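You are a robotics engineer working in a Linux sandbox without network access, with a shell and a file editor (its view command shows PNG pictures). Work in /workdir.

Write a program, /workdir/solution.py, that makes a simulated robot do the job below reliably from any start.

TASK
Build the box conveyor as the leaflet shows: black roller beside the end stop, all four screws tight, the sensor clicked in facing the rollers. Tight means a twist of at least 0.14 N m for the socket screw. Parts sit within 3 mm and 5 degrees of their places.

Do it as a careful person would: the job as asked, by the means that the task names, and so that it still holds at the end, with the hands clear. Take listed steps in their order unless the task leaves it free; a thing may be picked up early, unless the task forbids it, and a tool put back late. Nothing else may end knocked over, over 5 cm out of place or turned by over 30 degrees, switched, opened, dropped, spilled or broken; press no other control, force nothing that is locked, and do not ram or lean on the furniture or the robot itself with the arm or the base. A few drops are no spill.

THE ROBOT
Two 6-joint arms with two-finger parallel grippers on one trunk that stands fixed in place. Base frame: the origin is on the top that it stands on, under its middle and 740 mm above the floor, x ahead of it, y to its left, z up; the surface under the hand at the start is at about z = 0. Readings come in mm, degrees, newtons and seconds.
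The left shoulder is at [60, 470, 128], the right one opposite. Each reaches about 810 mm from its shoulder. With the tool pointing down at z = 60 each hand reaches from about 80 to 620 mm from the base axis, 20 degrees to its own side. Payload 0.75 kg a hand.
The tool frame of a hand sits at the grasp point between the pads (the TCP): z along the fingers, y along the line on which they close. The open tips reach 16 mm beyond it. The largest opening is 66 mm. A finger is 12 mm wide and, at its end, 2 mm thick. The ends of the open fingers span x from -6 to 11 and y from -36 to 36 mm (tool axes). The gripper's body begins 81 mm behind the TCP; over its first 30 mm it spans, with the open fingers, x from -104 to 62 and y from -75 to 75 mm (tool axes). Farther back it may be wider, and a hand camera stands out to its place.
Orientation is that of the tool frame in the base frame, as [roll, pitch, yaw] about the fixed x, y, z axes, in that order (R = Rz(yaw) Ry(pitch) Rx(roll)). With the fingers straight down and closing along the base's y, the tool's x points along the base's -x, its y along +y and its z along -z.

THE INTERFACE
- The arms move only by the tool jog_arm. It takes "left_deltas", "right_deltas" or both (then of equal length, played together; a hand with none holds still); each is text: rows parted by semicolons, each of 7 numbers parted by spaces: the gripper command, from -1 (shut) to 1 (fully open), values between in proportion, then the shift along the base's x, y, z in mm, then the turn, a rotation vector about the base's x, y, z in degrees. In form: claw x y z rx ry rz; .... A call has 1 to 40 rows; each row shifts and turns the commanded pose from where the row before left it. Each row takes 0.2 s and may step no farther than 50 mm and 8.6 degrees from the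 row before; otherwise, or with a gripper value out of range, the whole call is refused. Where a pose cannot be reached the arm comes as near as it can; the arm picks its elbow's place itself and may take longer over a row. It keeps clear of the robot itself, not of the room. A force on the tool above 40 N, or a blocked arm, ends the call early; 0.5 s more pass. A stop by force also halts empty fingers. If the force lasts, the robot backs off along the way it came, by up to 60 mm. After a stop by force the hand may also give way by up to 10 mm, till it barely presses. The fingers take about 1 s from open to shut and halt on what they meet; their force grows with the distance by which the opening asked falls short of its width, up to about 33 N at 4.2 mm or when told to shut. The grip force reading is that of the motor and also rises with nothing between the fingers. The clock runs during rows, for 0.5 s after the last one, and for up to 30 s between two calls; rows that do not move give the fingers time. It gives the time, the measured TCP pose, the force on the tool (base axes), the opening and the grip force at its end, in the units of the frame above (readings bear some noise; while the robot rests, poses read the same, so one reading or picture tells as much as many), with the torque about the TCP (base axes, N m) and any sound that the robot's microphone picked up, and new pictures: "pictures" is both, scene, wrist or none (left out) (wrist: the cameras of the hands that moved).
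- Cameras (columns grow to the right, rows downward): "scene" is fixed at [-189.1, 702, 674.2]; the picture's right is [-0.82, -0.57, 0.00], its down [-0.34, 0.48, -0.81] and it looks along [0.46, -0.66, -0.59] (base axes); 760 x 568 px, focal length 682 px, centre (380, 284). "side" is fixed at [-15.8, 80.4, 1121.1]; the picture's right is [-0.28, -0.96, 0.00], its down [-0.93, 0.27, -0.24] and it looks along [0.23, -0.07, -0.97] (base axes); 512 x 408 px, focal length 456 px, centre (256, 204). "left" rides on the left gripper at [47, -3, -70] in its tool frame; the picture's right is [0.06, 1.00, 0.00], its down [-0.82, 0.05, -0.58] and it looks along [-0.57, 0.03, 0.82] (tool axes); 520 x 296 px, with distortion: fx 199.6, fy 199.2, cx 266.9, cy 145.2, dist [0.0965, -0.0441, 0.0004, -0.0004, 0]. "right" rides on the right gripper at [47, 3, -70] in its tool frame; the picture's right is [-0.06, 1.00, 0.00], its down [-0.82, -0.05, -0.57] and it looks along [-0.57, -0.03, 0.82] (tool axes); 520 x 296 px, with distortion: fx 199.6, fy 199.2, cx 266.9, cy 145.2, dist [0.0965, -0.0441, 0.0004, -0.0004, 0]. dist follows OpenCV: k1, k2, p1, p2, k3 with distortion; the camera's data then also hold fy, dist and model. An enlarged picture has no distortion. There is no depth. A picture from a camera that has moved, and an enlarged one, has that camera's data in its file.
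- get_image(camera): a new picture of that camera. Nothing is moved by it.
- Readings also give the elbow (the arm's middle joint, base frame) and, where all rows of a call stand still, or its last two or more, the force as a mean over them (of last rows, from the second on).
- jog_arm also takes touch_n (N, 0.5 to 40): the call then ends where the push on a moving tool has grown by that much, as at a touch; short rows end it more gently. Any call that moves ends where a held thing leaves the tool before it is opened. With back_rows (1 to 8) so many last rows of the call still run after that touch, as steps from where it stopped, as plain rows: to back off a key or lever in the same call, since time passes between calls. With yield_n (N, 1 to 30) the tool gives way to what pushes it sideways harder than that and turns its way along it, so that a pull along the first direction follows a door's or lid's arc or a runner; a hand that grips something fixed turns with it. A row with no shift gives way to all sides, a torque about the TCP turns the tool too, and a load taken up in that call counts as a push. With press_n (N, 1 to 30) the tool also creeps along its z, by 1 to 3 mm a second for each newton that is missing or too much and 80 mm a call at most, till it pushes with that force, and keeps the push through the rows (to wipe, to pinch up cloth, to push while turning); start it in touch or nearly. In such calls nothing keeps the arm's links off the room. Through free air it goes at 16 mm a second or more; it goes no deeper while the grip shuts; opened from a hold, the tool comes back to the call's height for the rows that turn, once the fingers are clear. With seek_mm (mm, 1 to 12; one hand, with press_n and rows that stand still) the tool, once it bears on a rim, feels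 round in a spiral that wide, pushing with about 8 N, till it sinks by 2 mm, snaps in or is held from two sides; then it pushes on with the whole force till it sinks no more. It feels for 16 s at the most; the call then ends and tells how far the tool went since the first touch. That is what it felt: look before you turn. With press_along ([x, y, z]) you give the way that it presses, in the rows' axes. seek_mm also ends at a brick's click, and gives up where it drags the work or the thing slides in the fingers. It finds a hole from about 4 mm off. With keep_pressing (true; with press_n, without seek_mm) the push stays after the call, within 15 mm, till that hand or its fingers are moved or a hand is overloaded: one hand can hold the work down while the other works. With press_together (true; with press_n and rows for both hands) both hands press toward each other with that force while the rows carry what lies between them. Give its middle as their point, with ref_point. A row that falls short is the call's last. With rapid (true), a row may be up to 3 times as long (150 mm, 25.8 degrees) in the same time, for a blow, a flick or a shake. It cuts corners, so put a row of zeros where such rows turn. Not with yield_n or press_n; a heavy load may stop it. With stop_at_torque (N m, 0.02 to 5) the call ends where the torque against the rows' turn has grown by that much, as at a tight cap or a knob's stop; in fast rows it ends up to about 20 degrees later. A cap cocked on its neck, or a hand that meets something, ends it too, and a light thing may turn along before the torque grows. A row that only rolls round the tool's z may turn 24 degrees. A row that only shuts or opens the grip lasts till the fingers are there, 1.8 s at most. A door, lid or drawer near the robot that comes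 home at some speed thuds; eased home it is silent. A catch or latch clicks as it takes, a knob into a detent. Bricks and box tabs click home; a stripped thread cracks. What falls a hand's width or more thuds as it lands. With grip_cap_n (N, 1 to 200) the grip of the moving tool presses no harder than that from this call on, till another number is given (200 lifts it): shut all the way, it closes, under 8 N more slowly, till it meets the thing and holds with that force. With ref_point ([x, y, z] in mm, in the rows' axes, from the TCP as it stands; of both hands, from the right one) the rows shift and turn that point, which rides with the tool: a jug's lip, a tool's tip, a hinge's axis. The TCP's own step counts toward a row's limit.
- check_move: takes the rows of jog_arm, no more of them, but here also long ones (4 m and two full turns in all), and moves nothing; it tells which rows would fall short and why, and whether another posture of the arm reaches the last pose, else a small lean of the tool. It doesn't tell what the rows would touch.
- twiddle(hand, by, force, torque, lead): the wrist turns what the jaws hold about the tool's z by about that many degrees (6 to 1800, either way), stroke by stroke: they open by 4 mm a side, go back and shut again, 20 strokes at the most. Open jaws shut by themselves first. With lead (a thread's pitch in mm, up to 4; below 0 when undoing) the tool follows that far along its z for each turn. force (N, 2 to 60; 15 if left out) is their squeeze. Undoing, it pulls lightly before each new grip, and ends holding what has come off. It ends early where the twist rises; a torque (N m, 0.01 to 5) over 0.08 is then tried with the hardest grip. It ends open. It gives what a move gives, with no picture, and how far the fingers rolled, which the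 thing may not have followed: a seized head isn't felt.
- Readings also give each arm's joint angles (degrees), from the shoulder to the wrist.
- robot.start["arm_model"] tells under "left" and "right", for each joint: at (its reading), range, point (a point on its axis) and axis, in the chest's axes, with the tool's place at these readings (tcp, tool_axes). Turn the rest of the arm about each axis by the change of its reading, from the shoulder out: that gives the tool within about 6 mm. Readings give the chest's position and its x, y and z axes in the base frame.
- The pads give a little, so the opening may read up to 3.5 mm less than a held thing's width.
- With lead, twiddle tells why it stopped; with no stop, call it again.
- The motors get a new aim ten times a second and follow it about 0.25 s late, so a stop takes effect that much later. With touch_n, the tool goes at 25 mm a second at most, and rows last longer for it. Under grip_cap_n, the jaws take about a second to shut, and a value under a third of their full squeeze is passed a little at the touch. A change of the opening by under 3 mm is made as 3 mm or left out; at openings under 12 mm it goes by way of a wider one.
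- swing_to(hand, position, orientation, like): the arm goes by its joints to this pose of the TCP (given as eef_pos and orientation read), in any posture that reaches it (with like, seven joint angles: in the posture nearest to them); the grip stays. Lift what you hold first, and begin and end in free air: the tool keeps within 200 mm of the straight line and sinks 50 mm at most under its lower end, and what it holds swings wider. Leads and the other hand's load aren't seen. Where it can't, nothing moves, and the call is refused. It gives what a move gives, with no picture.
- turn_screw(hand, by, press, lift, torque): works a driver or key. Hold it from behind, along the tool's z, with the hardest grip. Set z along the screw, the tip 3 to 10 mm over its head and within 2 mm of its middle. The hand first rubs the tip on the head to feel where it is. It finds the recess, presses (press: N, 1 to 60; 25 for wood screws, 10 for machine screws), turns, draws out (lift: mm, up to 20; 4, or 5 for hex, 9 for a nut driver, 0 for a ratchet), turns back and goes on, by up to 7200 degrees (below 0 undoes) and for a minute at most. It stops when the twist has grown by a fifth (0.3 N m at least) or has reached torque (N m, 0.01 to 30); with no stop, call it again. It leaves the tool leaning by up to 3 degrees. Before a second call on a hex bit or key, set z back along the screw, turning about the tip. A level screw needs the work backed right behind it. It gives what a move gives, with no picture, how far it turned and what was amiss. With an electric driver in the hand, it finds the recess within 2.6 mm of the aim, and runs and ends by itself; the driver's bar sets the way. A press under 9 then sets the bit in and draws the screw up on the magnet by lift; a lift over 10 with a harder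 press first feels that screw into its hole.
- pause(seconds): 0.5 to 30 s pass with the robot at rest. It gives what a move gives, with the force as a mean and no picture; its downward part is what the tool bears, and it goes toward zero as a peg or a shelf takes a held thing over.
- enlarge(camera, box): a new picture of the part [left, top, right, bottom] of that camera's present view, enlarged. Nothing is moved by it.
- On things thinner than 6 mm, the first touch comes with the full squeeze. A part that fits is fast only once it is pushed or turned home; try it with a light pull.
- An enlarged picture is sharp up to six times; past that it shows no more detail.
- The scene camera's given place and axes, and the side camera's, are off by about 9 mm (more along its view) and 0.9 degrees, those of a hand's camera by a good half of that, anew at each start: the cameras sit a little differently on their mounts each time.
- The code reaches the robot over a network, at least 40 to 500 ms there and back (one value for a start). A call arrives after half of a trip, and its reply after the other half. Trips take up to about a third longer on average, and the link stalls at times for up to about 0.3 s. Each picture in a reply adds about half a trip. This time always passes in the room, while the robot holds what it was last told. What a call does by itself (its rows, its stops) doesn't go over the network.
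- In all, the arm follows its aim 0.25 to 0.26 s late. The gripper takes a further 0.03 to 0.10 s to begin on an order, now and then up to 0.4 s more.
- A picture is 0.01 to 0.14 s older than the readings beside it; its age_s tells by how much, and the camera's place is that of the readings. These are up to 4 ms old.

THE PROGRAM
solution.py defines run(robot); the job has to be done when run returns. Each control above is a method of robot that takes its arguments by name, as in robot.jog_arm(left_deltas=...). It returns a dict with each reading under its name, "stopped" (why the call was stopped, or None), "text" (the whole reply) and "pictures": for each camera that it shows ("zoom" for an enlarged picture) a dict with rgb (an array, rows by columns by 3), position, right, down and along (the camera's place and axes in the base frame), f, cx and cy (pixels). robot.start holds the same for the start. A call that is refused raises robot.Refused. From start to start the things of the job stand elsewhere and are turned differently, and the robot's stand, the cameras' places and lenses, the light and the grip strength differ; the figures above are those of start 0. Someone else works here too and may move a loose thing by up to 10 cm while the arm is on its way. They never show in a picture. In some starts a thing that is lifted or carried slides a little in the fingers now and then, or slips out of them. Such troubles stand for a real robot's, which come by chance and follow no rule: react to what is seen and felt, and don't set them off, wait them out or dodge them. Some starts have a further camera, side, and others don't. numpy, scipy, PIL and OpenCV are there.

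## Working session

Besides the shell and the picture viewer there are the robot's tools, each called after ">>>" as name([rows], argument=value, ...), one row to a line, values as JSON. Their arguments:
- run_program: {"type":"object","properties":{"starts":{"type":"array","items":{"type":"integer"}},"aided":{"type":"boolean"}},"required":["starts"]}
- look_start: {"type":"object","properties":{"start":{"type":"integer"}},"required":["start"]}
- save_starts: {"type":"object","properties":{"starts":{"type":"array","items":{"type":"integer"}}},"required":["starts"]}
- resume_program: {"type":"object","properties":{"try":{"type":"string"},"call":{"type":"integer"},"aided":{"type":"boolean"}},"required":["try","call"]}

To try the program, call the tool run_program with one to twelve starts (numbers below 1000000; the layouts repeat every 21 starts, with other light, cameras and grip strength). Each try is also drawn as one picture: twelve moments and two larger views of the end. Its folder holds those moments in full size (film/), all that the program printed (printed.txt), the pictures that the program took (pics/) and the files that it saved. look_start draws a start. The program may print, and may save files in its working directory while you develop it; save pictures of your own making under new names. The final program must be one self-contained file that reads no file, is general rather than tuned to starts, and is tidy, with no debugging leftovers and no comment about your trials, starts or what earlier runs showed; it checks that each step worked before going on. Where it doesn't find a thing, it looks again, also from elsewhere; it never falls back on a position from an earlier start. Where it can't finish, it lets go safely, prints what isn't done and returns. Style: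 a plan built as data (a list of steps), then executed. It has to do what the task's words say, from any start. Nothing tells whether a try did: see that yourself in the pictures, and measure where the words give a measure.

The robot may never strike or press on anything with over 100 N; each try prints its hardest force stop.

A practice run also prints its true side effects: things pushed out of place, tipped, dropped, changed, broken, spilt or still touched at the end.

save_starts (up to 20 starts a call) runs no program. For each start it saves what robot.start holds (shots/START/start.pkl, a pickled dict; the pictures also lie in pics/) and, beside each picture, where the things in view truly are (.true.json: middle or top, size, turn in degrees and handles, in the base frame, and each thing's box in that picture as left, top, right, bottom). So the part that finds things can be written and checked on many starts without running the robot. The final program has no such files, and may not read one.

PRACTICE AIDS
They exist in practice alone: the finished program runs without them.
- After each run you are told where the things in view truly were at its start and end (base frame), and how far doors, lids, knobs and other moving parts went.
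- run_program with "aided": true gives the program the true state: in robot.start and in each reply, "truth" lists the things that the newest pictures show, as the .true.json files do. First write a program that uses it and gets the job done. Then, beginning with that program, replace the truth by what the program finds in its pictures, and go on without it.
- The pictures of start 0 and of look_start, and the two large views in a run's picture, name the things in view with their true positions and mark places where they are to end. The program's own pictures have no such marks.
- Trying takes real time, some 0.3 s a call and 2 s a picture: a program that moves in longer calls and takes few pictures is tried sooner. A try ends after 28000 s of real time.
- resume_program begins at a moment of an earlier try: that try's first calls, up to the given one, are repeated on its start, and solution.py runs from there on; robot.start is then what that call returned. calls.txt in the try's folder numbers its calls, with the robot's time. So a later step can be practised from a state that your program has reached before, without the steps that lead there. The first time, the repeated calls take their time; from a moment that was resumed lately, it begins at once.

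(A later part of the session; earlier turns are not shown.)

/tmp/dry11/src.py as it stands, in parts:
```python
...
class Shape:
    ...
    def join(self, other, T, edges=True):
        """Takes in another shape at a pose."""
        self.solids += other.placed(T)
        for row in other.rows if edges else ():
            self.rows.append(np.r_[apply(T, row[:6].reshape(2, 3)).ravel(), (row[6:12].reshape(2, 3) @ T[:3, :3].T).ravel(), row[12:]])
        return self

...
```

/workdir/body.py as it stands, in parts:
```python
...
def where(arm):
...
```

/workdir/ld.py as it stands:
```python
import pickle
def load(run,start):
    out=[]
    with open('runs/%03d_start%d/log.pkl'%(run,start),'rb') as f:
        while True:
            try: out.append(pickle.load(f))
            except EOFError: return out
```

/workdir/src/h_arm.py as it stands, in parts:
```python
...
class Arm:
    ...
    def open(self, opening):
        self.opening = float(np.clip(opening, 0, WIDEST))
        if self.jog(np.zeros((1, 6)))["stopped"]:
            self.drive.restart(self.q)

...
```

```bash
cd /workdir && cat exp2.py; cat runs/019_start10/notes.txt | cut -c1-220 | tail -70; for r in 16 17 18 19 20; do python3 - <<EOF
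from ld import load
import glob
for d in glob.glob('runs/%03d_start*'%$r):
    try: L=load($r,int(d.split('start')[1]))
    except Exception as e: print(d,e); continue
    for n,k,r in L:
        if n=='twiddle': print(d,k,(r.get('text') or r.get('refused'))[:400].replace('\n',' | '))
EOF
done
```

```text
def roll(arm, degrees, pace=20, **options):
    count = int(np.ceil(abs(degrees) / pace)); axis = arm.drive.aim[:3, 2]
    reply = arm.jog([np.r_[0, 0, 0, axis * degrees / count]] * count, **options)
    if reply["stopped"]: arm.drive.restart(arm.q); note(reply['stopped'])
    else: arm.drive.aim = arm.drive.aim @ turn(z=degrees)
    return reply
def tighten(self, step):
    frame = self.world.frame
    arm, T = self.reach_down(apply(step.seat, 6 * Z), 24, (-50, 0, 50))
    T = T @ turn(z=-150 - arm.q[5])
    roll(arm, -150 - arm.q[5])
    def say(tag, r):
        t = min([t for t in r['truth'] if 'screw' in t['name'] and 'holder' not in t['name']], key=lambda t: np.linalg.norm(np.array(t['centre']) - arm.tool[:3, 3]))
        note(tag, 'q6 %.1f' % arm.q[5], where(arm), 'gap %.1f' % arm.gap, 'grip', r[arm.side + '_grip_force'], 'tz %.3f' % (np.array(r[arm.side + '_wrist_torque']) @ arm.reading[:3, 2]), 'F', fmt(r[arm.side + '_ft_force'], 0), 'screw', t['centre'][2], t['yaw'], t['tilt'], r.get('sound') or '')
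    out = 5
    arm.slide(raised(frame.T @ T, out + 12))
    self.gauge(arm, SCREW, step.seat, 8)
    self.robot.enlarge(camera=arm.side, box=[220, 70, 310, 150])
    for stroke in range(4):
        arm.slide(raised(frame.T @ T, out + 1.5), pace=5)
        arm.open(0)
        say('roll', roll(arm, 300))
        arm.open(24)
        roll(arm, -300); out -= 1.04
    self.gauge(arm, SCREW, step.seat, 8)
    arm.slide(raised(frame.T @ T, out + 1.5), pace=5); arm.settle(raised(frame.T @ T, out + 1.5), 0.6, 2)
    arm.open(0)
    say('roll', roll(arm, 180))
    for limit in (0.08, 0.11, 0.14, 0.17, 0.2, 0.24, 0.28):
        arm.open(24)
        arm.slide(raised(frame.T @ T, 6), pace=5)
        self.gauge(arm, SCREW, step.seat, 8)
        arm.slide(raised(frame.T @ T, 2), pace=5); arm.settle(raised(frame.T @ T, 2), 0.6, 2)
        arm.open(0)
        say('limit %.2f' % limit, roll(arm, 120 if limit < 0.1 else 60, 3 if limit < 0.1 else 1.5, stop_at_torque=limit))
    arm.open(24)
    arm.slide(raised(arm.tool, 22))
    holder = self.world.of(HOLDER)[0]
    for yaw, dz in ((0, 0), (90, 0), (-90, 0)):
        self.travel(arm, shift(*apply(holder.T, (77.5, 0, 190))) @ down(yaw))
        self.pictures(arm, apply(holder.T, [(50, -20, 30), (100, 20, 130), (50, 20, 130), (100, -20, 30)]))
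    return True
for s in PLAN:
    if 'tighten' in s.name: s.action = tighten
155 925s REFUSED jog_arm row 1 steps farther than a row can; nothing moved
155 925s !! tighten screw 1: row 1 steps farther than a row can; nothing moved
156 927s    open r 24 gap 24.1
157 928s    move r tool 399.6 -36.9 145.6 miss 24.7 55.5 41.1 F -0 -2 2 
158 928s REFUSED jog_arm row 1 steps farther than a row can; nothing moved
158 928s !! tighten screw 1: row 1 steps farther than a row can; nothing moved
159 930s    open r 24 gap 24.1
160 931s    move r tool 401.2 -36.4 145.8 miss 26.3 56.1 41.4 F -1 -5 2 
161 931s REFUSED jog_arm row 1 steps farther than a row can; nothing moved
161 931s !! tighten screw 1: row 1 steps farther than a row can; nothing moved
162 932s    open r 24 gap 24.1
163 933s    move r tool 400.7 -35.9 146.3 miss 25.8 56.6 41.9 F -1 -2 4 
164 933s REFUSED jog_arm row 1 steps farther than a row can; nothing moved
164 933s !! tighten screw 1: row 1 steps farther than a row can; nothing moved
165 934s    open r 24 gap 24.1
166 935s    move r tool 401.9 -34.7 140.2 miss 26.9 57.9 36.0 F -1 -1 1 
167 935s REFUSED jog_arm row 1 steps farther than a row can; nothing moved
167 935s !! tighten screw 1: row 1 steps farther than a row can; nothing moved
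168 937s    open r 24 gap 24.1
169 938s    move r tool 405.5 -32.0 140.9 miss 30.3 60.6 36.9 F 0 1 -0 
170 938s REFUSED jog_arm row 1 steps farther than a row can; nothing moved
170 938s !! tighten screw 1: row 1 steps farther than a row can; nothing moved
171 939s    open r 24 gap 24.1
172 940s    move r tool 410.0 -29.1 141.1 miss 34.8 63.8 37.4 F 2 2 -0 
173 940s REFUSED jog_arm row 1 steps farther than a row can; nothing moved
173 940s !! tighten screw 1: row 1 steps farther than a row can; nothing moved
174 942s    open r 24 gap 24.1
175 943s    move r tool 414.2 -26.4 139.0 miss 38.6 66.6 35.7 F 2 4 -2 
176 943s REFUSED jog_arm row 1 steps farther than a row can; nothing moved
176 943s !! tighten screw 1: row 1 steps farther than a row can; nothing moved
177 944s    open r 24 gap 24.1
178 946s    move r tool 434.0 -11.2 156.4 miss 57.2 82.5 54.2 F -2 -6 4 
179 946s REFUSED jog_arm row 1 steps farther than a row can; nothing moved
179 946s !! tighten screw 1: row 1 steps farther than a row can; nothing moved
180 947s    open r 24 gap 24.1
181 953s    move r tool 445.7 -6.3 226.7 miss 67.7 88.4 125.8 F -6 -15 -3 
182 953s REFUSED jog_arm row 1 steps farther than a row can; nothing moved
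182 953s !! tighten screw 1: row 1 steps farther than a row can; nothing moved
183 954s    open r 24 gap 24.1
184 960s    move r tool 459.5 -22.6 389.6 miss 78.9 72.0 289.7 F -3 -10 -2 
185 960s REFUSED jog_arm row 1 steps farther than a row can; nothing moved
185 960s !! tighten screw 1: row 1 steps farther than a row can; nothing moved
186 961s    open r 24 gap 24.1
187 964s    move r tool 531.4 24.8 506.3 miss 151.2 124.8 398.5 F -4 -10 2 
190 972s    move r tool 428.8 -50.9 221.2 miss 54.8 43.4 131.6 F 12 23 6 
192 972s !! tighten screw 1: the screw cannot be made out in its place
193 974s    open r 24 gap 24.1
194 978s    move r tool 426.1 -53.4 248.9 miss 52.0 41.1 146.2 F -8 -18 -7 
195 978s REFUSED jog_arm row 1 steps farther than a row can; nothing moved
195 978s !! tighten screw 1: row 1 steps farther than a row can; nothing moved
196 980s    open r 24 gap 24.1
197 984s    move r tool 427.0 -54.3 249.0 miss 52.9 40.2 146.3 F -11 -23 -9 
198 984s REFUSED jog_arm row 1 steps farther than a row can; nothing moved
198 984s !! tighten screw 1: row 1 steps farther than a row can; nothing moved
199 985s    open r 24 gap 24.1
200 990s    move r tool 427.5 -53.9 249.0 miss 53.4 40.6 146.3 F -10 -20 -8 
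201 990s REFUSED jog_arm row 1 steps farther than a row can; nothing moved
201 990s !! tighten screw 1: row 1 steps farther than a row can; nothing moved
202 991s    open r 24 gap 24.1
203 996s    move r tool 426.3 -53.1 250.2 miss 52.2 41.3 147.5 F -12 -23 -11 
204 996s REFUSED jog_arm row 1 steps farther than a row can; nothing moved
204 996s !! tighten screw 1: row 1 steps farther than a row can; nothing moved
205 997s    open r 24 gap 24.1
206 1002s    move r tool 426.9 -53.2 250.9 miss 52.8 41.2 148.2 F -11 -22 -9 
207 1002s REFUSED jog_arm row 1 steps farther than a row can; nothing moved
207 1002s !! tighten screw 1: row 1 steps farther than a row can; nothing moved
208 1003s    open r 24 gap 24.1
209 1007s    move r tool 428.6 -51.8 249.2 miss 54.4 42.7 146.4 F -8 -16 -6 
210 1007s REFUSED jog_arm row 1 steps farther than a row can; nothing moved
210 1007s !! tighten screw 1: row 1 steps farther than a row can; nothing moved
runs/017_start10 {'hand': 'right', 'by': 900, 'force': 15, 'torque': 0.22, 'lead': 1.25} t: 656.6 | left_eef_pos: [301.2, 414.6, 233.5] | left_orientation: [179.0, 1.2, 179.2] | left_ft_force: [0.3, -0.3, 0.4] | left_wrist_torque: [0.01, 0.03, -0.03] | left_finger_gap: 40.7 | left_grip_force: 0.1 | left_joint angles: [13.9, -21.7, 0.0, 110.9, -1.2, 89.9, 13.1] | left_elbow: [6.0, 483.1, 429.0] | right_eef_pos: [373.4, -87.4, 81.8] | right_orientation: [177.1, 0.6, 57.3] | right_ft_force: [-7.3, -7.5, -0.3]
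runs/017_start12 {'hand': 'right', 'by': 900, 'force': 15, 'torque': 0.22, 'lead': 1.25} t: 802.5 | left_eef_pos: [297.7, 412.5, 230.5] | left_orientation: [179.6, 0.9, 175.2] | left_ft_force: [-0.2, 0.2, 0.1] | left_mean force: [0.39, 0.01, 0.2] | left_wrist_torque: [0.0, 0.03, 0.0] | left_finger_gap: 40.6 | left_grip_force: 0.1 | left_joint angles: [14.1, -22.2, 0.0, 111.9, -0.6, 89.6, 9.3] | left_elbow: [3.0, 484.0, 427.9] | right_eef_pos: [370.2, -139.1, 72.0] | right_orientation: [-175.0, -1.2, 48.4] | 
runs/017_start12 {'hand': 'right', 'by': 900, 'force': 15, 'torque': 0.22, 'lead': 1.25} t: 869.4 | left_eef_pos: [297.6, 412.5, 230.7] | left_orientation: [179.6, 0.9, 175.2] | left_ft_force: [0.6, 0.1, 0.4] | left_mean force: [0.15, -0.02, 0.39] | left_wrist_torque: [0.0, -0.04, 0.03] | left_finger_gap: 40.6 | left_grip_force: 0.0 | left_joint angles: [14.1, -22.2, 0.0, 111.9, -0.6, 89.6, 9.3] | left_elbow: [3.0, 484.0, 427.9] | right_eef_pos: [369.2, -134.2, 71.6] | right_orientation: [-174.5, -1.2, 47.
runs/017_start12 {'hand': 'right', 'by': 900, 'force': 15, 'torque': 0.22, 'lead': 1.25} t: 909.2 | left_eef_pos: [297.6, 412.5, 230.7] | left_orientation: [179.6, 0.9, 175.2] | left_ft_force: [-0.1, 0.5, 0.5] | left_mean force: [0.09, 0.15, -0.01] | left_wrist_torque: [0.01, 0.01, 0.03] | left_finger_gap: 40.6 | left_grip_force: 0.1 | left_joint angles: [14.1, -22.3, 0.0, 111.9, -0.6, 89.6, 9.3] | left_elbow: [3.0, 484.0, 427.9] | right_eef_pos: [367.9, -121.8, 65.3] | right_orientation: [-173.4, -2.4, 49
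```

```bash
cd /workdir && for d in runs/019_start10 runs/020_start10 runs/021_start10; do echo == $d; grep -n "limit\| roll\|torque\|twist" $d/notes.txt | cut -c1-240 | head -40; done; cat exp3.py; python3 - <<EOF
from ld import load
import glob
for d in glob.glob('runs/017_start*'):
    L=load(17,int(d.split('start')[1]))
    for n,k,r in L:
        if n=='twiddle': print(d,k,(r.get('text') or r.get('refused'))[-500:].replace('\n',' | '))
EOF
```

```text
== runs/019_start10
8:10 610s roll q6 149.5 tool 371.0 -91.2 84.1 gap 11.8 grip 31.60 tz 0.010 F -0 -4 6 screw 62.00 -79.00 0 
12:15 621s roll q6 149.1 tool 371.1 -88.3 87.0 gap 10.4 grip 31.80 tz -0.081 F -2 1 -8 screw 61.00 -7.00 0 
16:20 633s roll q6 149.4 tool 370.8 -90.9 82.6 gap 11.5 grip 31.70 tz -0.012 F -7 -11 0 screw 60.00 55.00 0 
20:25 644s roll q6 149.5 tool 371.2 -89.0 82.8 gap 11.5 grip 31.80 tz 0.008 F 7 9 -3 screw 59.00 117.00 0 
27:34 658s roll q6 29.7 tool 371.0 -90.5 84.1 gap 10.4 grip 31.30 tz -0.041 F 10 12 1 screw 58.00 -68.00 0 
35:43 676s stopped in row 6 (right hand): the torque grew by the amount asked; the commanded pose is now the measured one
36:43 676s limit 0.08 q6 -134.6 tool 368.7 -90.1 80.7 gap 11.5 grip 31.60 tz 0.176 F 8 11 5 screw 58.00 -83.00 0 
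44:52 700s limit 0.11 q6 -90.4 tool 371.7 -90.4 84.0 gap 10.4 grip 31.70 tz -0.072 F 2 4 -4 screw 58.00 -129.00 0 
52:61 718s stopped in row 18 (right hand): the torque grew by the amount asked; the commanded pose is now the measured one
53:61 718s limit 0.14 q6 -124.8 tool 371.9 -89.9 84.0 gap 10.4 grip 31.90 tz 0.069 F 8 10 4 screw 58.00 -151.00 0 
61:70 740s limit 0.17 q6 -90.3 tool 369.2 -88.5 82.7 gap 12.2 grip 32.20 tz -0.094 F 5 10 1 screw 58.00 -154.00 0 
69:79 762s limit 0.20 q6 -90.1 tool 374.0 -91.9 81.0 gap 11.8 grip 31.60 tz -0.003 F -9 -11 2 screw 58.00 -161.00 0 
78:88 783s limit 0.24 q6 -97.4 tool 379.3 -94.0 85.5 gap 0.0 grip 25.50 tz 0.087 F 6 9 3 screw 58.00 -161.00 0 
86:97 806s limit 0.28 q6 -90.8 tool 369.9 -88.5 81.2 gap 11.8 grip 31.90 tz -0.268 F -3 -5 4 screw 58.00 -168.00 0 
97:110 830s roll q6 98.5 tool 362.7 -85.3 83.9 gap 0.0 grip 25.00 tz 0.023 F 7 10 4 screw 58.00 -168.00 0 
101:116 842s stopped in row 12 (right hand): the force on the tool passed its limit at 40 N (the readings are from after the stop); the commanded pose is now the measured one
102:116 842s roll q6 14.9 tool 382.8 -80.4 83.6 gap 0.0 grip 22.00 tz 0.014 F 4 5 -1 screw 58.00 -168.00 0 
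106:122 854s roll q6 129.0 tool 379.2 -83.7 81.2 gap 0.0 grip 24.90 tz 0.033 F 15 16 4 screw 58.00 -168.00 0 
110:127 866s roll q6 117.5 tool 381.1 -75.2 81.4 gap 0.0 grip 25.30 tz 0.044 F 12 13 4 screw 58.00 -168.00 0 
117:136 879s roll q6 -0.7 tool 379.0 -73.6 87.9 gap 0.0 grip 24.60 tz 0.001 F -0 1 3 screw 58.00 -168.00 0 
125:145 902s limit 0.08 q6 95.2 tool 384.1 -60.6 90.0 gap 0.0 grip 24.90 tz 0.006 F 15 15 -1 screw 58.00 -168.00 0 
== runs/020_start10
== runs/021_start10
def roll(arm, degrees, pace=20, **options):
    count = int(np.ceil(abs(degrees) / pace)); axis = arm.drive.aim[:3, 2]
    reply = arm.jog([np.r_[0, 0, 0, axis * degrees / count]] * count, **options)
    if reply["stopped"]: arm.drive.restart(arm.q); note(reply['stopped'][:60])
    else: arm.drive.aim = arm.drive.aim @ turn(z=degrees)
    return reply
def tighten(self, step):
    frame = self.world.frame
    arm, T = self.reach_down(apply(step.seat, 6 * Z), 24, (-50, 0, 50))
    T = T @ turn(z=-150 - arm.q[5])
    roll(arm, -150 - arm.q[5])
    def yaw(r):
        return min([t for t in r['truth'] if 'screw' in t['name'] and 'holder' not in t['name']], key=lambda t: np.linalg.norm(np.array(t['centre']) - arm.tool[:3, 3]))['yaw']
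    def off():
        return fmt(apply(inv(arm.tool), (frame.T @ step.seat)[:3, 3] + 6 * Z) - 16 * Z)
    def tz(r): return '%.2f' % (np.array(r[arm.side + '_wrist_torque']) @ arm.reading[:3, 2])
    def place(G, dz):
        arm.open(20)
        arm.slide(raised(frame.T @ G, 12)); self.world.observe(self.pictures(arm), frame); arm.settle(raised(frame.T @ G, 6), 0.6, 3)
        arm.slide(raised(frame.T @ G, dz), pace=4, free=dz > 0.5)
        if dz > 0.5: arm.settle(raised(frame.T @ G, dz), 0.5, 2)
        arm.open(0)
    out = 5
    arm.slide(raised(frame.T @ T, out + 12))
    self.world.observe(self.pictures(arm), frame)
    for stroke in range(5):
        arm.slide(raised(frame.T @ T, out + 1), pace=5)
        arm.open(0)
        roll(arm, 300 if stroke < 4 else 225)
        arm.open(24)
        roll(arm, -300 if stroke < 4 else -225); out -= 1.04
    T = T @ turn(z=100)
    for dx in (0, 2.5):
        for dz in (-3, -1, 0.6, 2):
            for phase in (0, 20, 40):
                G = T @ turn(z=phase) @ shift(-dx)
                place(G, dz); a = off(); gap = arm.gap; log = []
                for k in range(3):
                    r = roll(arm, 30, 3); log += [yaw(r), tz(r)]
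                    if r['stopped']: break
                b = off()
                place(T, 0.6)
                r = roll(arm, -((-125 - log[-2]) % 360), 4)
                note('dx', dx, 'dz', dz, 'ph', phase, '|', a, 'gap', gap, '|', *log, '|', b, '| undone', yaw(r))
    arm.open(24)
    arm.slide(raised(arm.tool, 22))
    return True
for s in PLAN:
    if 'tighten' in s.name: s.action = tighten
Job.do = lambda self, step: step.action(self, step)
runs/017_start10 {'hand': 'right', 'by': 900, 'force': 15, 'torque': 0.22, 'lead': 1.25} eft_elbow: [6.0, 483.1, 429.0] | right_eef_pos: [373.4, -87.4, 81.8] | right_orientation: [177.1, 0.6, 57.3] | right_ft_force: [-7.3, -7.5, -0.3] | right_wrist_torque: [0.2, -0.35, 0.09] | right_finger_gap: 11.8 | right_grip_force: 12.5 | right_joint angles: [51.9, 30.8, 0.0, 73.5, -3.0, 76.0, 175.3] | right_elbow: [186.2, -309.0, 355.0] | chest position: [0.2, -0.2, 128.1] | chest axes: [[1.0, 0.0, 0.0], [0.0, 1.0, 0.0], [0.0, 0.0, 1.0]] | fingers rolled: 313.0 | strokes: 7 | stopped: the arm has no room for the strokes
runs/017_start12 {'hand': 'right', 'by': 900, 'force': 15, 'torque': 0.22, 'lead': 1.25}  | left_elbow: [3.0, 484.0, 427.9] | right_eef_pos: [370.2, -139.1, 72.0] | right_orientation: [-175.0, -1.2, 48.4] | right_ft_force: [-6.0, -4.5, -0.8] | right_mean force: [-6.47, -5.44, -2.14] | right_wrist_torque: [0.29, -0.17, -0.06] | right_finger_gap: 66.0 | right_grip_force: 0.2 | right_joint angles: [44.6, 22.8, 0.0, 88.9, 5.5, 67.5, 174.1] | right_elbow: [182.1, -349.9, 381.9] | chest position: [0.2, -0.0, 127.9] | chest axes: [[1.0, 0.0, 0.0], [0.0, 1.0, 0.0], [0.0, 0.0, 1.0]] | fingers rolled: 201.0 | strokes: 4
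runs/017_start12 {'hand': 'right', 'by': 900, 'force': 15, 'torque': 0.22, 'lead': 1.25}  9.3] | left_elbow: [3.0, 484.0, 427.9] | right_eef_pos: [369.2, -134.2, 71.6] | right_orientation: [-174.5, -1.2, 47.6] | right_ft_force: [-1.0, -0.2, 0.1] | right_mean force: [-1.69, -0.95, -0.5] | right_wrist_torque: [0.2, -0.07, -0.05] | right_finger_gap: 65.7 | right_grip_force: 0.0 | right_joint angles: [44.9, 23.3, 0.0, 88.1, 6.0, 67.8, 175.0] | right_elbow: [182.9, -346.9, 380.0] | chest position: [0.2, -0.0, 127.9] | chest axes: [[1.0, 0.0, 0.0], [0.0, 1.0, 0.0], [0.0, 0.0, 1.0]] | fingers rolled: 2.0 | strokes: 3
runs/017_start12 {'hand': 'right', 'by': 900, 'force': 15, 'torque': 0.22, 'lead': 1.25} .9] | right_eef_pos: [367.9, -121.8, 65.3] | right_orientation: [-173.4, -2.4, 49.6] | right_ft_force: [0.1, 4.9, -4.6] | right_mean force: [-0.24, 5.02, -3.82] | right_wrist_torque: [0.53, -0.15, 0.18] | right_finger_gap: 46.5 | right_grip_force: 12.9 | right_joint angles: [45.6, 24.7, 0.0, 87.3, 7.4, 66.3, 173.0] | right_elbow: [185.1, -342.0, 375.8] | chest position: [0.2, -0.0, 127.9] | chest axes: [[1.0, 0.0, 0.0], [0.0, 1.0, 0.0], [0.0, 0.0, 1.0]] | fingers rolled: 0.0 | strokes: 0 | stopped: the grip shut on nothing
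```

```bash
cd /workdir && cat > t17.py <<'EOF'
from ld import load
import sys,re,numpy as np,glob,pickle
from scipy.spatial.transform import Rotation
rows=[]
for d in sorted(glob.glob('runs/04[028]_start*')):
    run,start=int(d[5:8]),int(d.split('start')[1]); L=load(run,start)
    txt=open(d+'/notes.txt').read()
    secs=re.split(r'\n(?=\d+ \d+s STEP)',txt)
    for si,s in enumerate(secs):
        if 'tighten' not in s.split('\n')[0]: continue
        n0=int(s.split()[0]); n1=int(s.strip().splitlines()[-1].split()[0])
        g=[l for l in s.splitlines() if ' gauge' in l]
        if not g: continue
        l=g[0]; p=np.array(eval(l[l.index('['):l.index(']')+1])[:3])
        cum=0; last=None; seq=[]
        for n in range(int(l.split()[0]),n1+1):
            name,k,r=L[n]
            c=[t for t in r.get('truth',[]) if t['name']=='socket screw' and np.linalg.norm(np.array(t['centre'][:2])-p[:2])<8]
            if not c: continue
            y=c[0]['yaw']
            side='left' if 'left_deltas' in k else 'right' if 'right_deltas' in k else None
            rolled=0; tw=np.nan; gap=np.nan; shut=False
            if side:
                R=np.array([[float(v) for v in x.split()] for x in k[side+'_deltas'].split(';')])
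                ax=Rotation.from_euler('xyz',r[side+'_orientation'],degrees=True).as_matrix()[:,2]
                shut=R[0,0]==-1
                rolled=(R[:,4:].sum(0)@ax) if np.abs(R[:,1:4]).max()==0 else 0
                tw=-ax@r[side+'_wrist_torque']; gap=r[side+'_finger_gap']
            dlt=0 if last is None else (last-y+60)%360-60
            cum+=dlt; last=y
            seq.append((n,cum,dlt,rolled*shut,tw,gap,c[0]['centre'][2]))
        rows.append((run,start,si,np.array(seq,float)))
pickle.dump(rows,open('tw.pkl','wb'))
print(len(rows)); print([t for t in L[n1][2]['truth'] if t['name']=='socket screw'][:1])
EOF
python3 t17.py; python3 - <<'EOF'
import pickle,numpy as np
rows=pickle.load(open('/workdir/tw.pkl','rb'))
np.set_printoptions(precision=2,suppress=True,linewidth=200)
for run,start,si,a in rows[-12:]:
    b=a[(a[:,3]>0)&(a[:,1]>a[-1,1]-45)]
    print(run,start,'end',a[-1,1],' '.join('%d:%.2f'%(x[1]-1440,x[4]) for x in b))
EOF
```

```text
92
[{'name': 'socket screw', 'centre': [322.0, -190.0, 58.0], 'size': [13.0, 13.0, 28.0], 'yaw': 61.0, 'tilt': 0, 'foot_top_z': [44.0, 72.0]}]
48 92 end 1455.0 -28:0.06 -16:0.09 -4:0.09 7:0.21 14:0.32 14:0.24 14:0.10 14:0.08 14:0.13 14:0.17 14:0.28 15:0.16 15:0.07 15:-0.05 15:0.28 15:0.18
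48 92 end 1514.0 38:0.03 50:0.09 62:0.14 65:0.11 65:0.03 66:0.08 69:0.29 73:0.23 73:0.19 73:0.16 73:0.12 73:0.07 74:0.18 74:0.23 74:0.20
48 92 end 1451.0 -23:0.06 -11:0.03 -1:0.16 4:0.21 7:0.22 7:0.14 7:0.06 7:-0.09 11:0.28 11:0.16 11:0.18 11:0.21 11:0.21
48 92 end 1468.0 -14:0.05 -2:-0.03 9:0.11 14:0.14 19:0.12 21:0.19 23:0.15 25:0.17 25:0.10 25:0.13 25:0.09 25:0.17 26:0.17 26:0.08 26:0.11 26:0.16 27:0.22 27:-0.12 27:0.09 27:0.02 27:0.11 27:0.19 27:0.19 28:0.23
48 93 end 1451.0 -25:0.04 -13:0.05 -1:0.10 7:0.19 10:0.25 10:0.12 10:0.14 10:0.26 10:0.32 11:0.29
48 93 end 1504.0 24:0.08 36:0.09 48:0.11 57:0.17 58:0.07 58:0.11 58:0.14 60:0.16 62:0.20 62:0.18 62:0.11 63:0.27 64:0.19 64:0.11 64:0.20 64:0.19
48 93 end 1453.0 -22:-0.04 -11:0.09 1:0.19 3:0.07 3:0.08 4:0.21 6:0.15 7:0.22 8:0.13 8:0.07 8:0.03 12:0.26 12:0.20 12:0.14 12:-0.01 12:0.36 12:0.32
48 93 end 1452.0 -23:0.11 -10:0.12 1:0.17 10:0.25 11:0.24 11:0.13 11:0.17 11:0.21 11:0.23 12:0.24 12:0.13 12:0.17 12:0.13 12:0.31
48 95 end 1457.0 -23:0.01 -11:0.07 1:0.13 11:0.31 16:0.32 17:0.02 17:0.16 17:0.27 17:0.19 17:0.34
48 95 end 1457.0 -20:0.08 -8:0.05 4:0.07 13:0.23 13:0.18 13:0.12 13:0.02 13:0.31 16:0.27 17:0.19 17:0.19 17:0.21
48 95 end 1457.0 -27:-0.06 -15:0.10 -3:0.04 5:0.15 10:0.11 10:0.10 10:0.18 10:0.18 11:0.17 11:0.18 11:0.02 11:-0.07 13:0.24 15:0.18 15:0.26 15:-0.01 16:0.21 16:0.21 17:0.20
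48 95 end 1456.0 -26:0.10 -14:0.09 -2:0.11 6:0.10 6:0.04 6:-0.04 9:0.25 15:0.32 15:0.27 15:0.20 15:0.12 15:0.06 15:0.12 16:0.12 16:0.24 16:0.17 16:0.04 16:0.18 16:0.12 16:0.17 16:0.09 16:0.08 16:0.11 16:0.26
```

```bash
cd /workdir && python3 - <<'EOF'
import pickle,numpy as np
rows=pickle.load(open('/workdir/tw.pkl','rb'))
P=[]
for run,start,si,a in rows:
    e=a[-1,1]-1440
    if not 0<e<=20: continue
    b=a[(a[:,3]>5)&(a[:,3]<20)&(a[:,2]>=4)&(a[:,5]>9)]
    P+=[(x[1]-1440,x[4],x[2]) for x in b]
P=np.array(P)
for lo,hi in [(-400,-60),(-60,-30),(-30,-20),(-20,-14),(-14,-10),(-10,-7),(-7,-4),(-4,-2),(-2,0),(0,2),(2,4),(4,6),(6,8),(8,10),(10,12),(12,14),(14,16),(16,21)]:
    m=(P[:,0]>=lo)&(P[:,0]<hi)
    if m.any(): 
        m2=m&(P[:,2]>=8)
        print(lo,hi,m.sum(),'mean %.3f sd %.3f'%(P[m,1].mean(),P[m,1].std()), '| full advance',m2.sum(), '%.3f'%P[m2,1].mean() if m2.any() else '')
EOF
```

```text
-400 -60 1601 mean 0.041 sd 0.048 | full advance 1598 0.041
-60 -30 144 mean 0.040 sd 0.046 | full advance 144 0.040
-30 -20 52 mean 0.053 sd 0.052 | full advance 52 0.053
-20 -14 30 mean 0.055 sd 0.053 | full advance 30 0.055
-14 -10 27 mean 0.062 sd 0.044 | full advance 27 0.062
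-10 -7 12 mean 0.062 sd 0.043 | full advance 12 0.062
-7 -4 12 mean 0.078 sd 0.050 | full advance 11 0.074
-4 -2 13 mean 0.073 sd 0.050 | full advance 12 0.081
-2 0 15 mean 0.120 sd 0.039 | full advance 14 0.121
0 2 15 mean 0.140 sd 0.053 | full advance 13 0.137
2 4 8 mean 0.138 sd 0.056 | full advance 4 0.158
4 6 21 mean 0.163 sd 0.056 | full advance 15 0.165
6 8 17 mean 0.190 sd 0.051 | full advance 10 0.184
8 10 13 mean 0.197 sd 0.047 | full advance 6 0.196
10 12 15 mean 0.234 sd 0.057 | full advance 7 0.246
12 14 9 mean 0.255 sd 0.045 | full advance 2 0.209
14 16 11 mean 0.268 sd 0.117 | full advance 2 0.282
16 21 11 mean 0.285 sd 0.041 | full advance 0 
```

```bash
cd /workdir && python3 - <<'EOF'
import pickle,numpy as np
from ld import load
rows=pickle.load(open('/workdir/tw.pkl','rb'))
import collections
by=collections.defaultdict(list)
for run,start,si,a in rows:
    e=a[-1,1]-1440
    b=a[(a[:,3]>5)&(a[:,3]<20)]
    st=np.split(b,np.where(np.diff(b[:,0])>1)[0]+1)
    st=[s for s in st if len(s) and s[-1,1]>a[-1,1]-25]
    by[run,start].append('['+' '.join('%d/%.2f/%d'%(s[-1,1]-1440,np.sort(s[:,4])[-2:][0],len(s)) for s in st)+']')
for k,v in by.items():
    L=load(*k); g=[r[s+'_grip_force'] for n,kk,r in L if 'left_grip_force' in r for s in ('left','right') if 11<r[s+'_finger_gap']<12.5]
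    print(k,'grip %.1f'%np.median(g),' '.join(v))
EOF
```

```text
(40, 45) grip 33.0 [75/0.24/10 75/0.28/4] [10/0.16/24 16/0.27/3 16/0.22/7] [-1/0.15/24 8/0.28/4 11/0.24/4] [-5/0.10/24 11/0.23/6 17/0.25/6]
(40, 51) grip 33.0 [10/0.24/22 16/0.37/6] [-6/0.07/24 7/0.25/5 17/0.31/6] [10/0.19/24 11/0.25/4] [33/0.26/7 34/0.28/3]
(40, 52) grip 33.0 [10/0.15/24 11/0.21/5 16/0.26/3] [4/0.14/24 10/0.20/3 15/0.22/6 16/0.24/6] [18/0.31/24 18/0.21/4] [32/0.20/11 34/0.29/9]
(40, 53) grip 28.0 [10/0.14/24 11/0.24/9 12/0.22/5] [24/0.16/24 25/0.20/7 30/0.25/4] [8/0.22/23 9/0.20/3] [42/0.23/14 43/0.27/7]
(40, 56) grip 33.0 [8/0.15/24 9/0.26/5 10/0.33/6] [35/0.23/10 35/0.22/4] [33/0.22/8 34/0.32/5] [10/0.15/24 12/0.22/6 13/0.23/4]
(40, 57) grip 33.0 [-9/0.11/24 15/0.28/9 15/0.19/5] [73/0.21/9 73/0.20/6] [72/0.22/15 74/0.23/6] [280/0.12/24 289/0.25/3 291/0.28/6]
(40, 59) grip 33.1 [12/0.13/24 26/0.29/5 31/0.30/9] [5/0.13/24 11/0.30/5 12/0.29/6] [-2/0.11/24 6/0.21/3 10/0.21/4] [-1/0.12/24 11/0.27/5 12/0.26/5]
(42, 63) grip 32.9 [15/0.24/24 16/0.32/5] [32/0.21/8 40/0.22/11 41/0.25/12] [4/0.13/24 16/0.27/6 17/0.34/6] [15/0.20/19 16/0.23/6]
(42, 67) grip 30.0 [23/0.18/24 24/0.25/5] [17/0.19/24 18/0.27/12] [5/0.17/24 6/0.25/6 7/0.25/6] [6/0.13/24 8/0.24/5 13/0.20/5]
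(42, 68) grip 33.0 [37/0.31/7 37/0.26/5] [-3/0.08/24 10/0.20/9 15/0.26/5] [27/0.22/5 34/0.29/5] [-4/0.09/24 11/0.21/6 17/0.27/6]
(42, 73) grip 33.0 [242/0.16/24 242/0.24/4 247/0.28/9] [66/0.16/14 74/0.28/6 75/0.19/12] [15/0.24/21 15/0.20/11] [18/0.23/9 19/0.22/24]
(42, 76) grip 29.0 [-12/0.08/24 10/0.21/7 11/0.22/4] [-5/0.11/24 12/0.22/3 14/0.23/6 19/0.24/3] [2/0.13/24 25/0.23/4 26/0.24/3] [48/0.26/9 49/0.21/8]
(42, 79) grip 24.0 [6/0.17/24 10/0.27/6 11/0.24/5] [10/0.11/24 15/0.22/18 16/0.19/18] [8/0.20/24 16/0.26/4] [0/0.11/24 13/0.25/14 14/0.22/14]
(42, 80) grip 25.0 [13/0.25/13 15/0.24/18] [58/0.19/14 60/0.29/8] [8/0.21/11 9/0.22/13] [7/0.24/24 12/0.24/8 13/0.29/5]
(42, 82) grip 33.0 [10/0.22/9 17/0.24/5 18/0.22/10] [75/0.28/8 75/0.14/7 76/0.21/4] [13/0.31/5 14/0.22/5] [-2/0.11/24 19/0.23/7 19/0.23/5]
(48, 85) grip 33.0 [7/0.19/6 8/0.24/4] [11/0.14/24 12/0.19/7 14/0.21/12] [6/0.14/24 15/0.25/6 15/0.27/6] [7/0.09/24 8/0.21/7 10/0.24/12]
(48, 86) grip 30.0 [69/0.21/10 70/0.20/5] [27/0.22/5 34/0.24/13] [-4/0.13/24 13/0.26/11 14/0.23/7] [8/0.13/24 11/0.24/10 17/0.27/10]
(48, 87) grip 26.0 [73/0.21/10 74/0.25/9] [23/0.13/24 28/0.21/8 29/0.23/8] [12/0.21/8 13/0.23/14] [-7/0.10/24 9/0.21/19 12/0.25/9]
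(48, 90) grip 25.0 [14/0.22/24 14/0.25/5] [69/0.21/16 71/0.20/12] [56/0.21/15 57/0.19/4] [33/0.22/18 33/0.22/4]
(48, 91) grip 33.0 [9/0.12/24 18/0.29/4 19/0.23/4] [-3/0.08/24 17/0.22/6 18/0.23/3] [10/0.22/22 16/0.24/3] [11/0.22/24 11/0.25/4]
(48, 92) grip 28.0 [14/0.24/5 15/0.28/10] [73/0.23/11 74/0.20/6] [-11/0.09/24 11/0.22/7 11/0.21/4] [27/0.19/16 28/0.19/6]
(48, 93) grip 29.0 [10/0.19/24 11/0.29/5] [63/0.20/13 64/0.19/4] [1/0.10/24 12/0.22/9 12/0.32/5] [1/0.12/24 11/0.24/5 12/0.24/6]
(48, 95) grip 33.0 [16/0.31/24 17/0.27/5] [16/0.27/7 17/0.19/3] [10/0.13/24 15/0.24/9 17/0.21/4] [-2/0.10/24 15/0.27/6 16/0.24/15]
```

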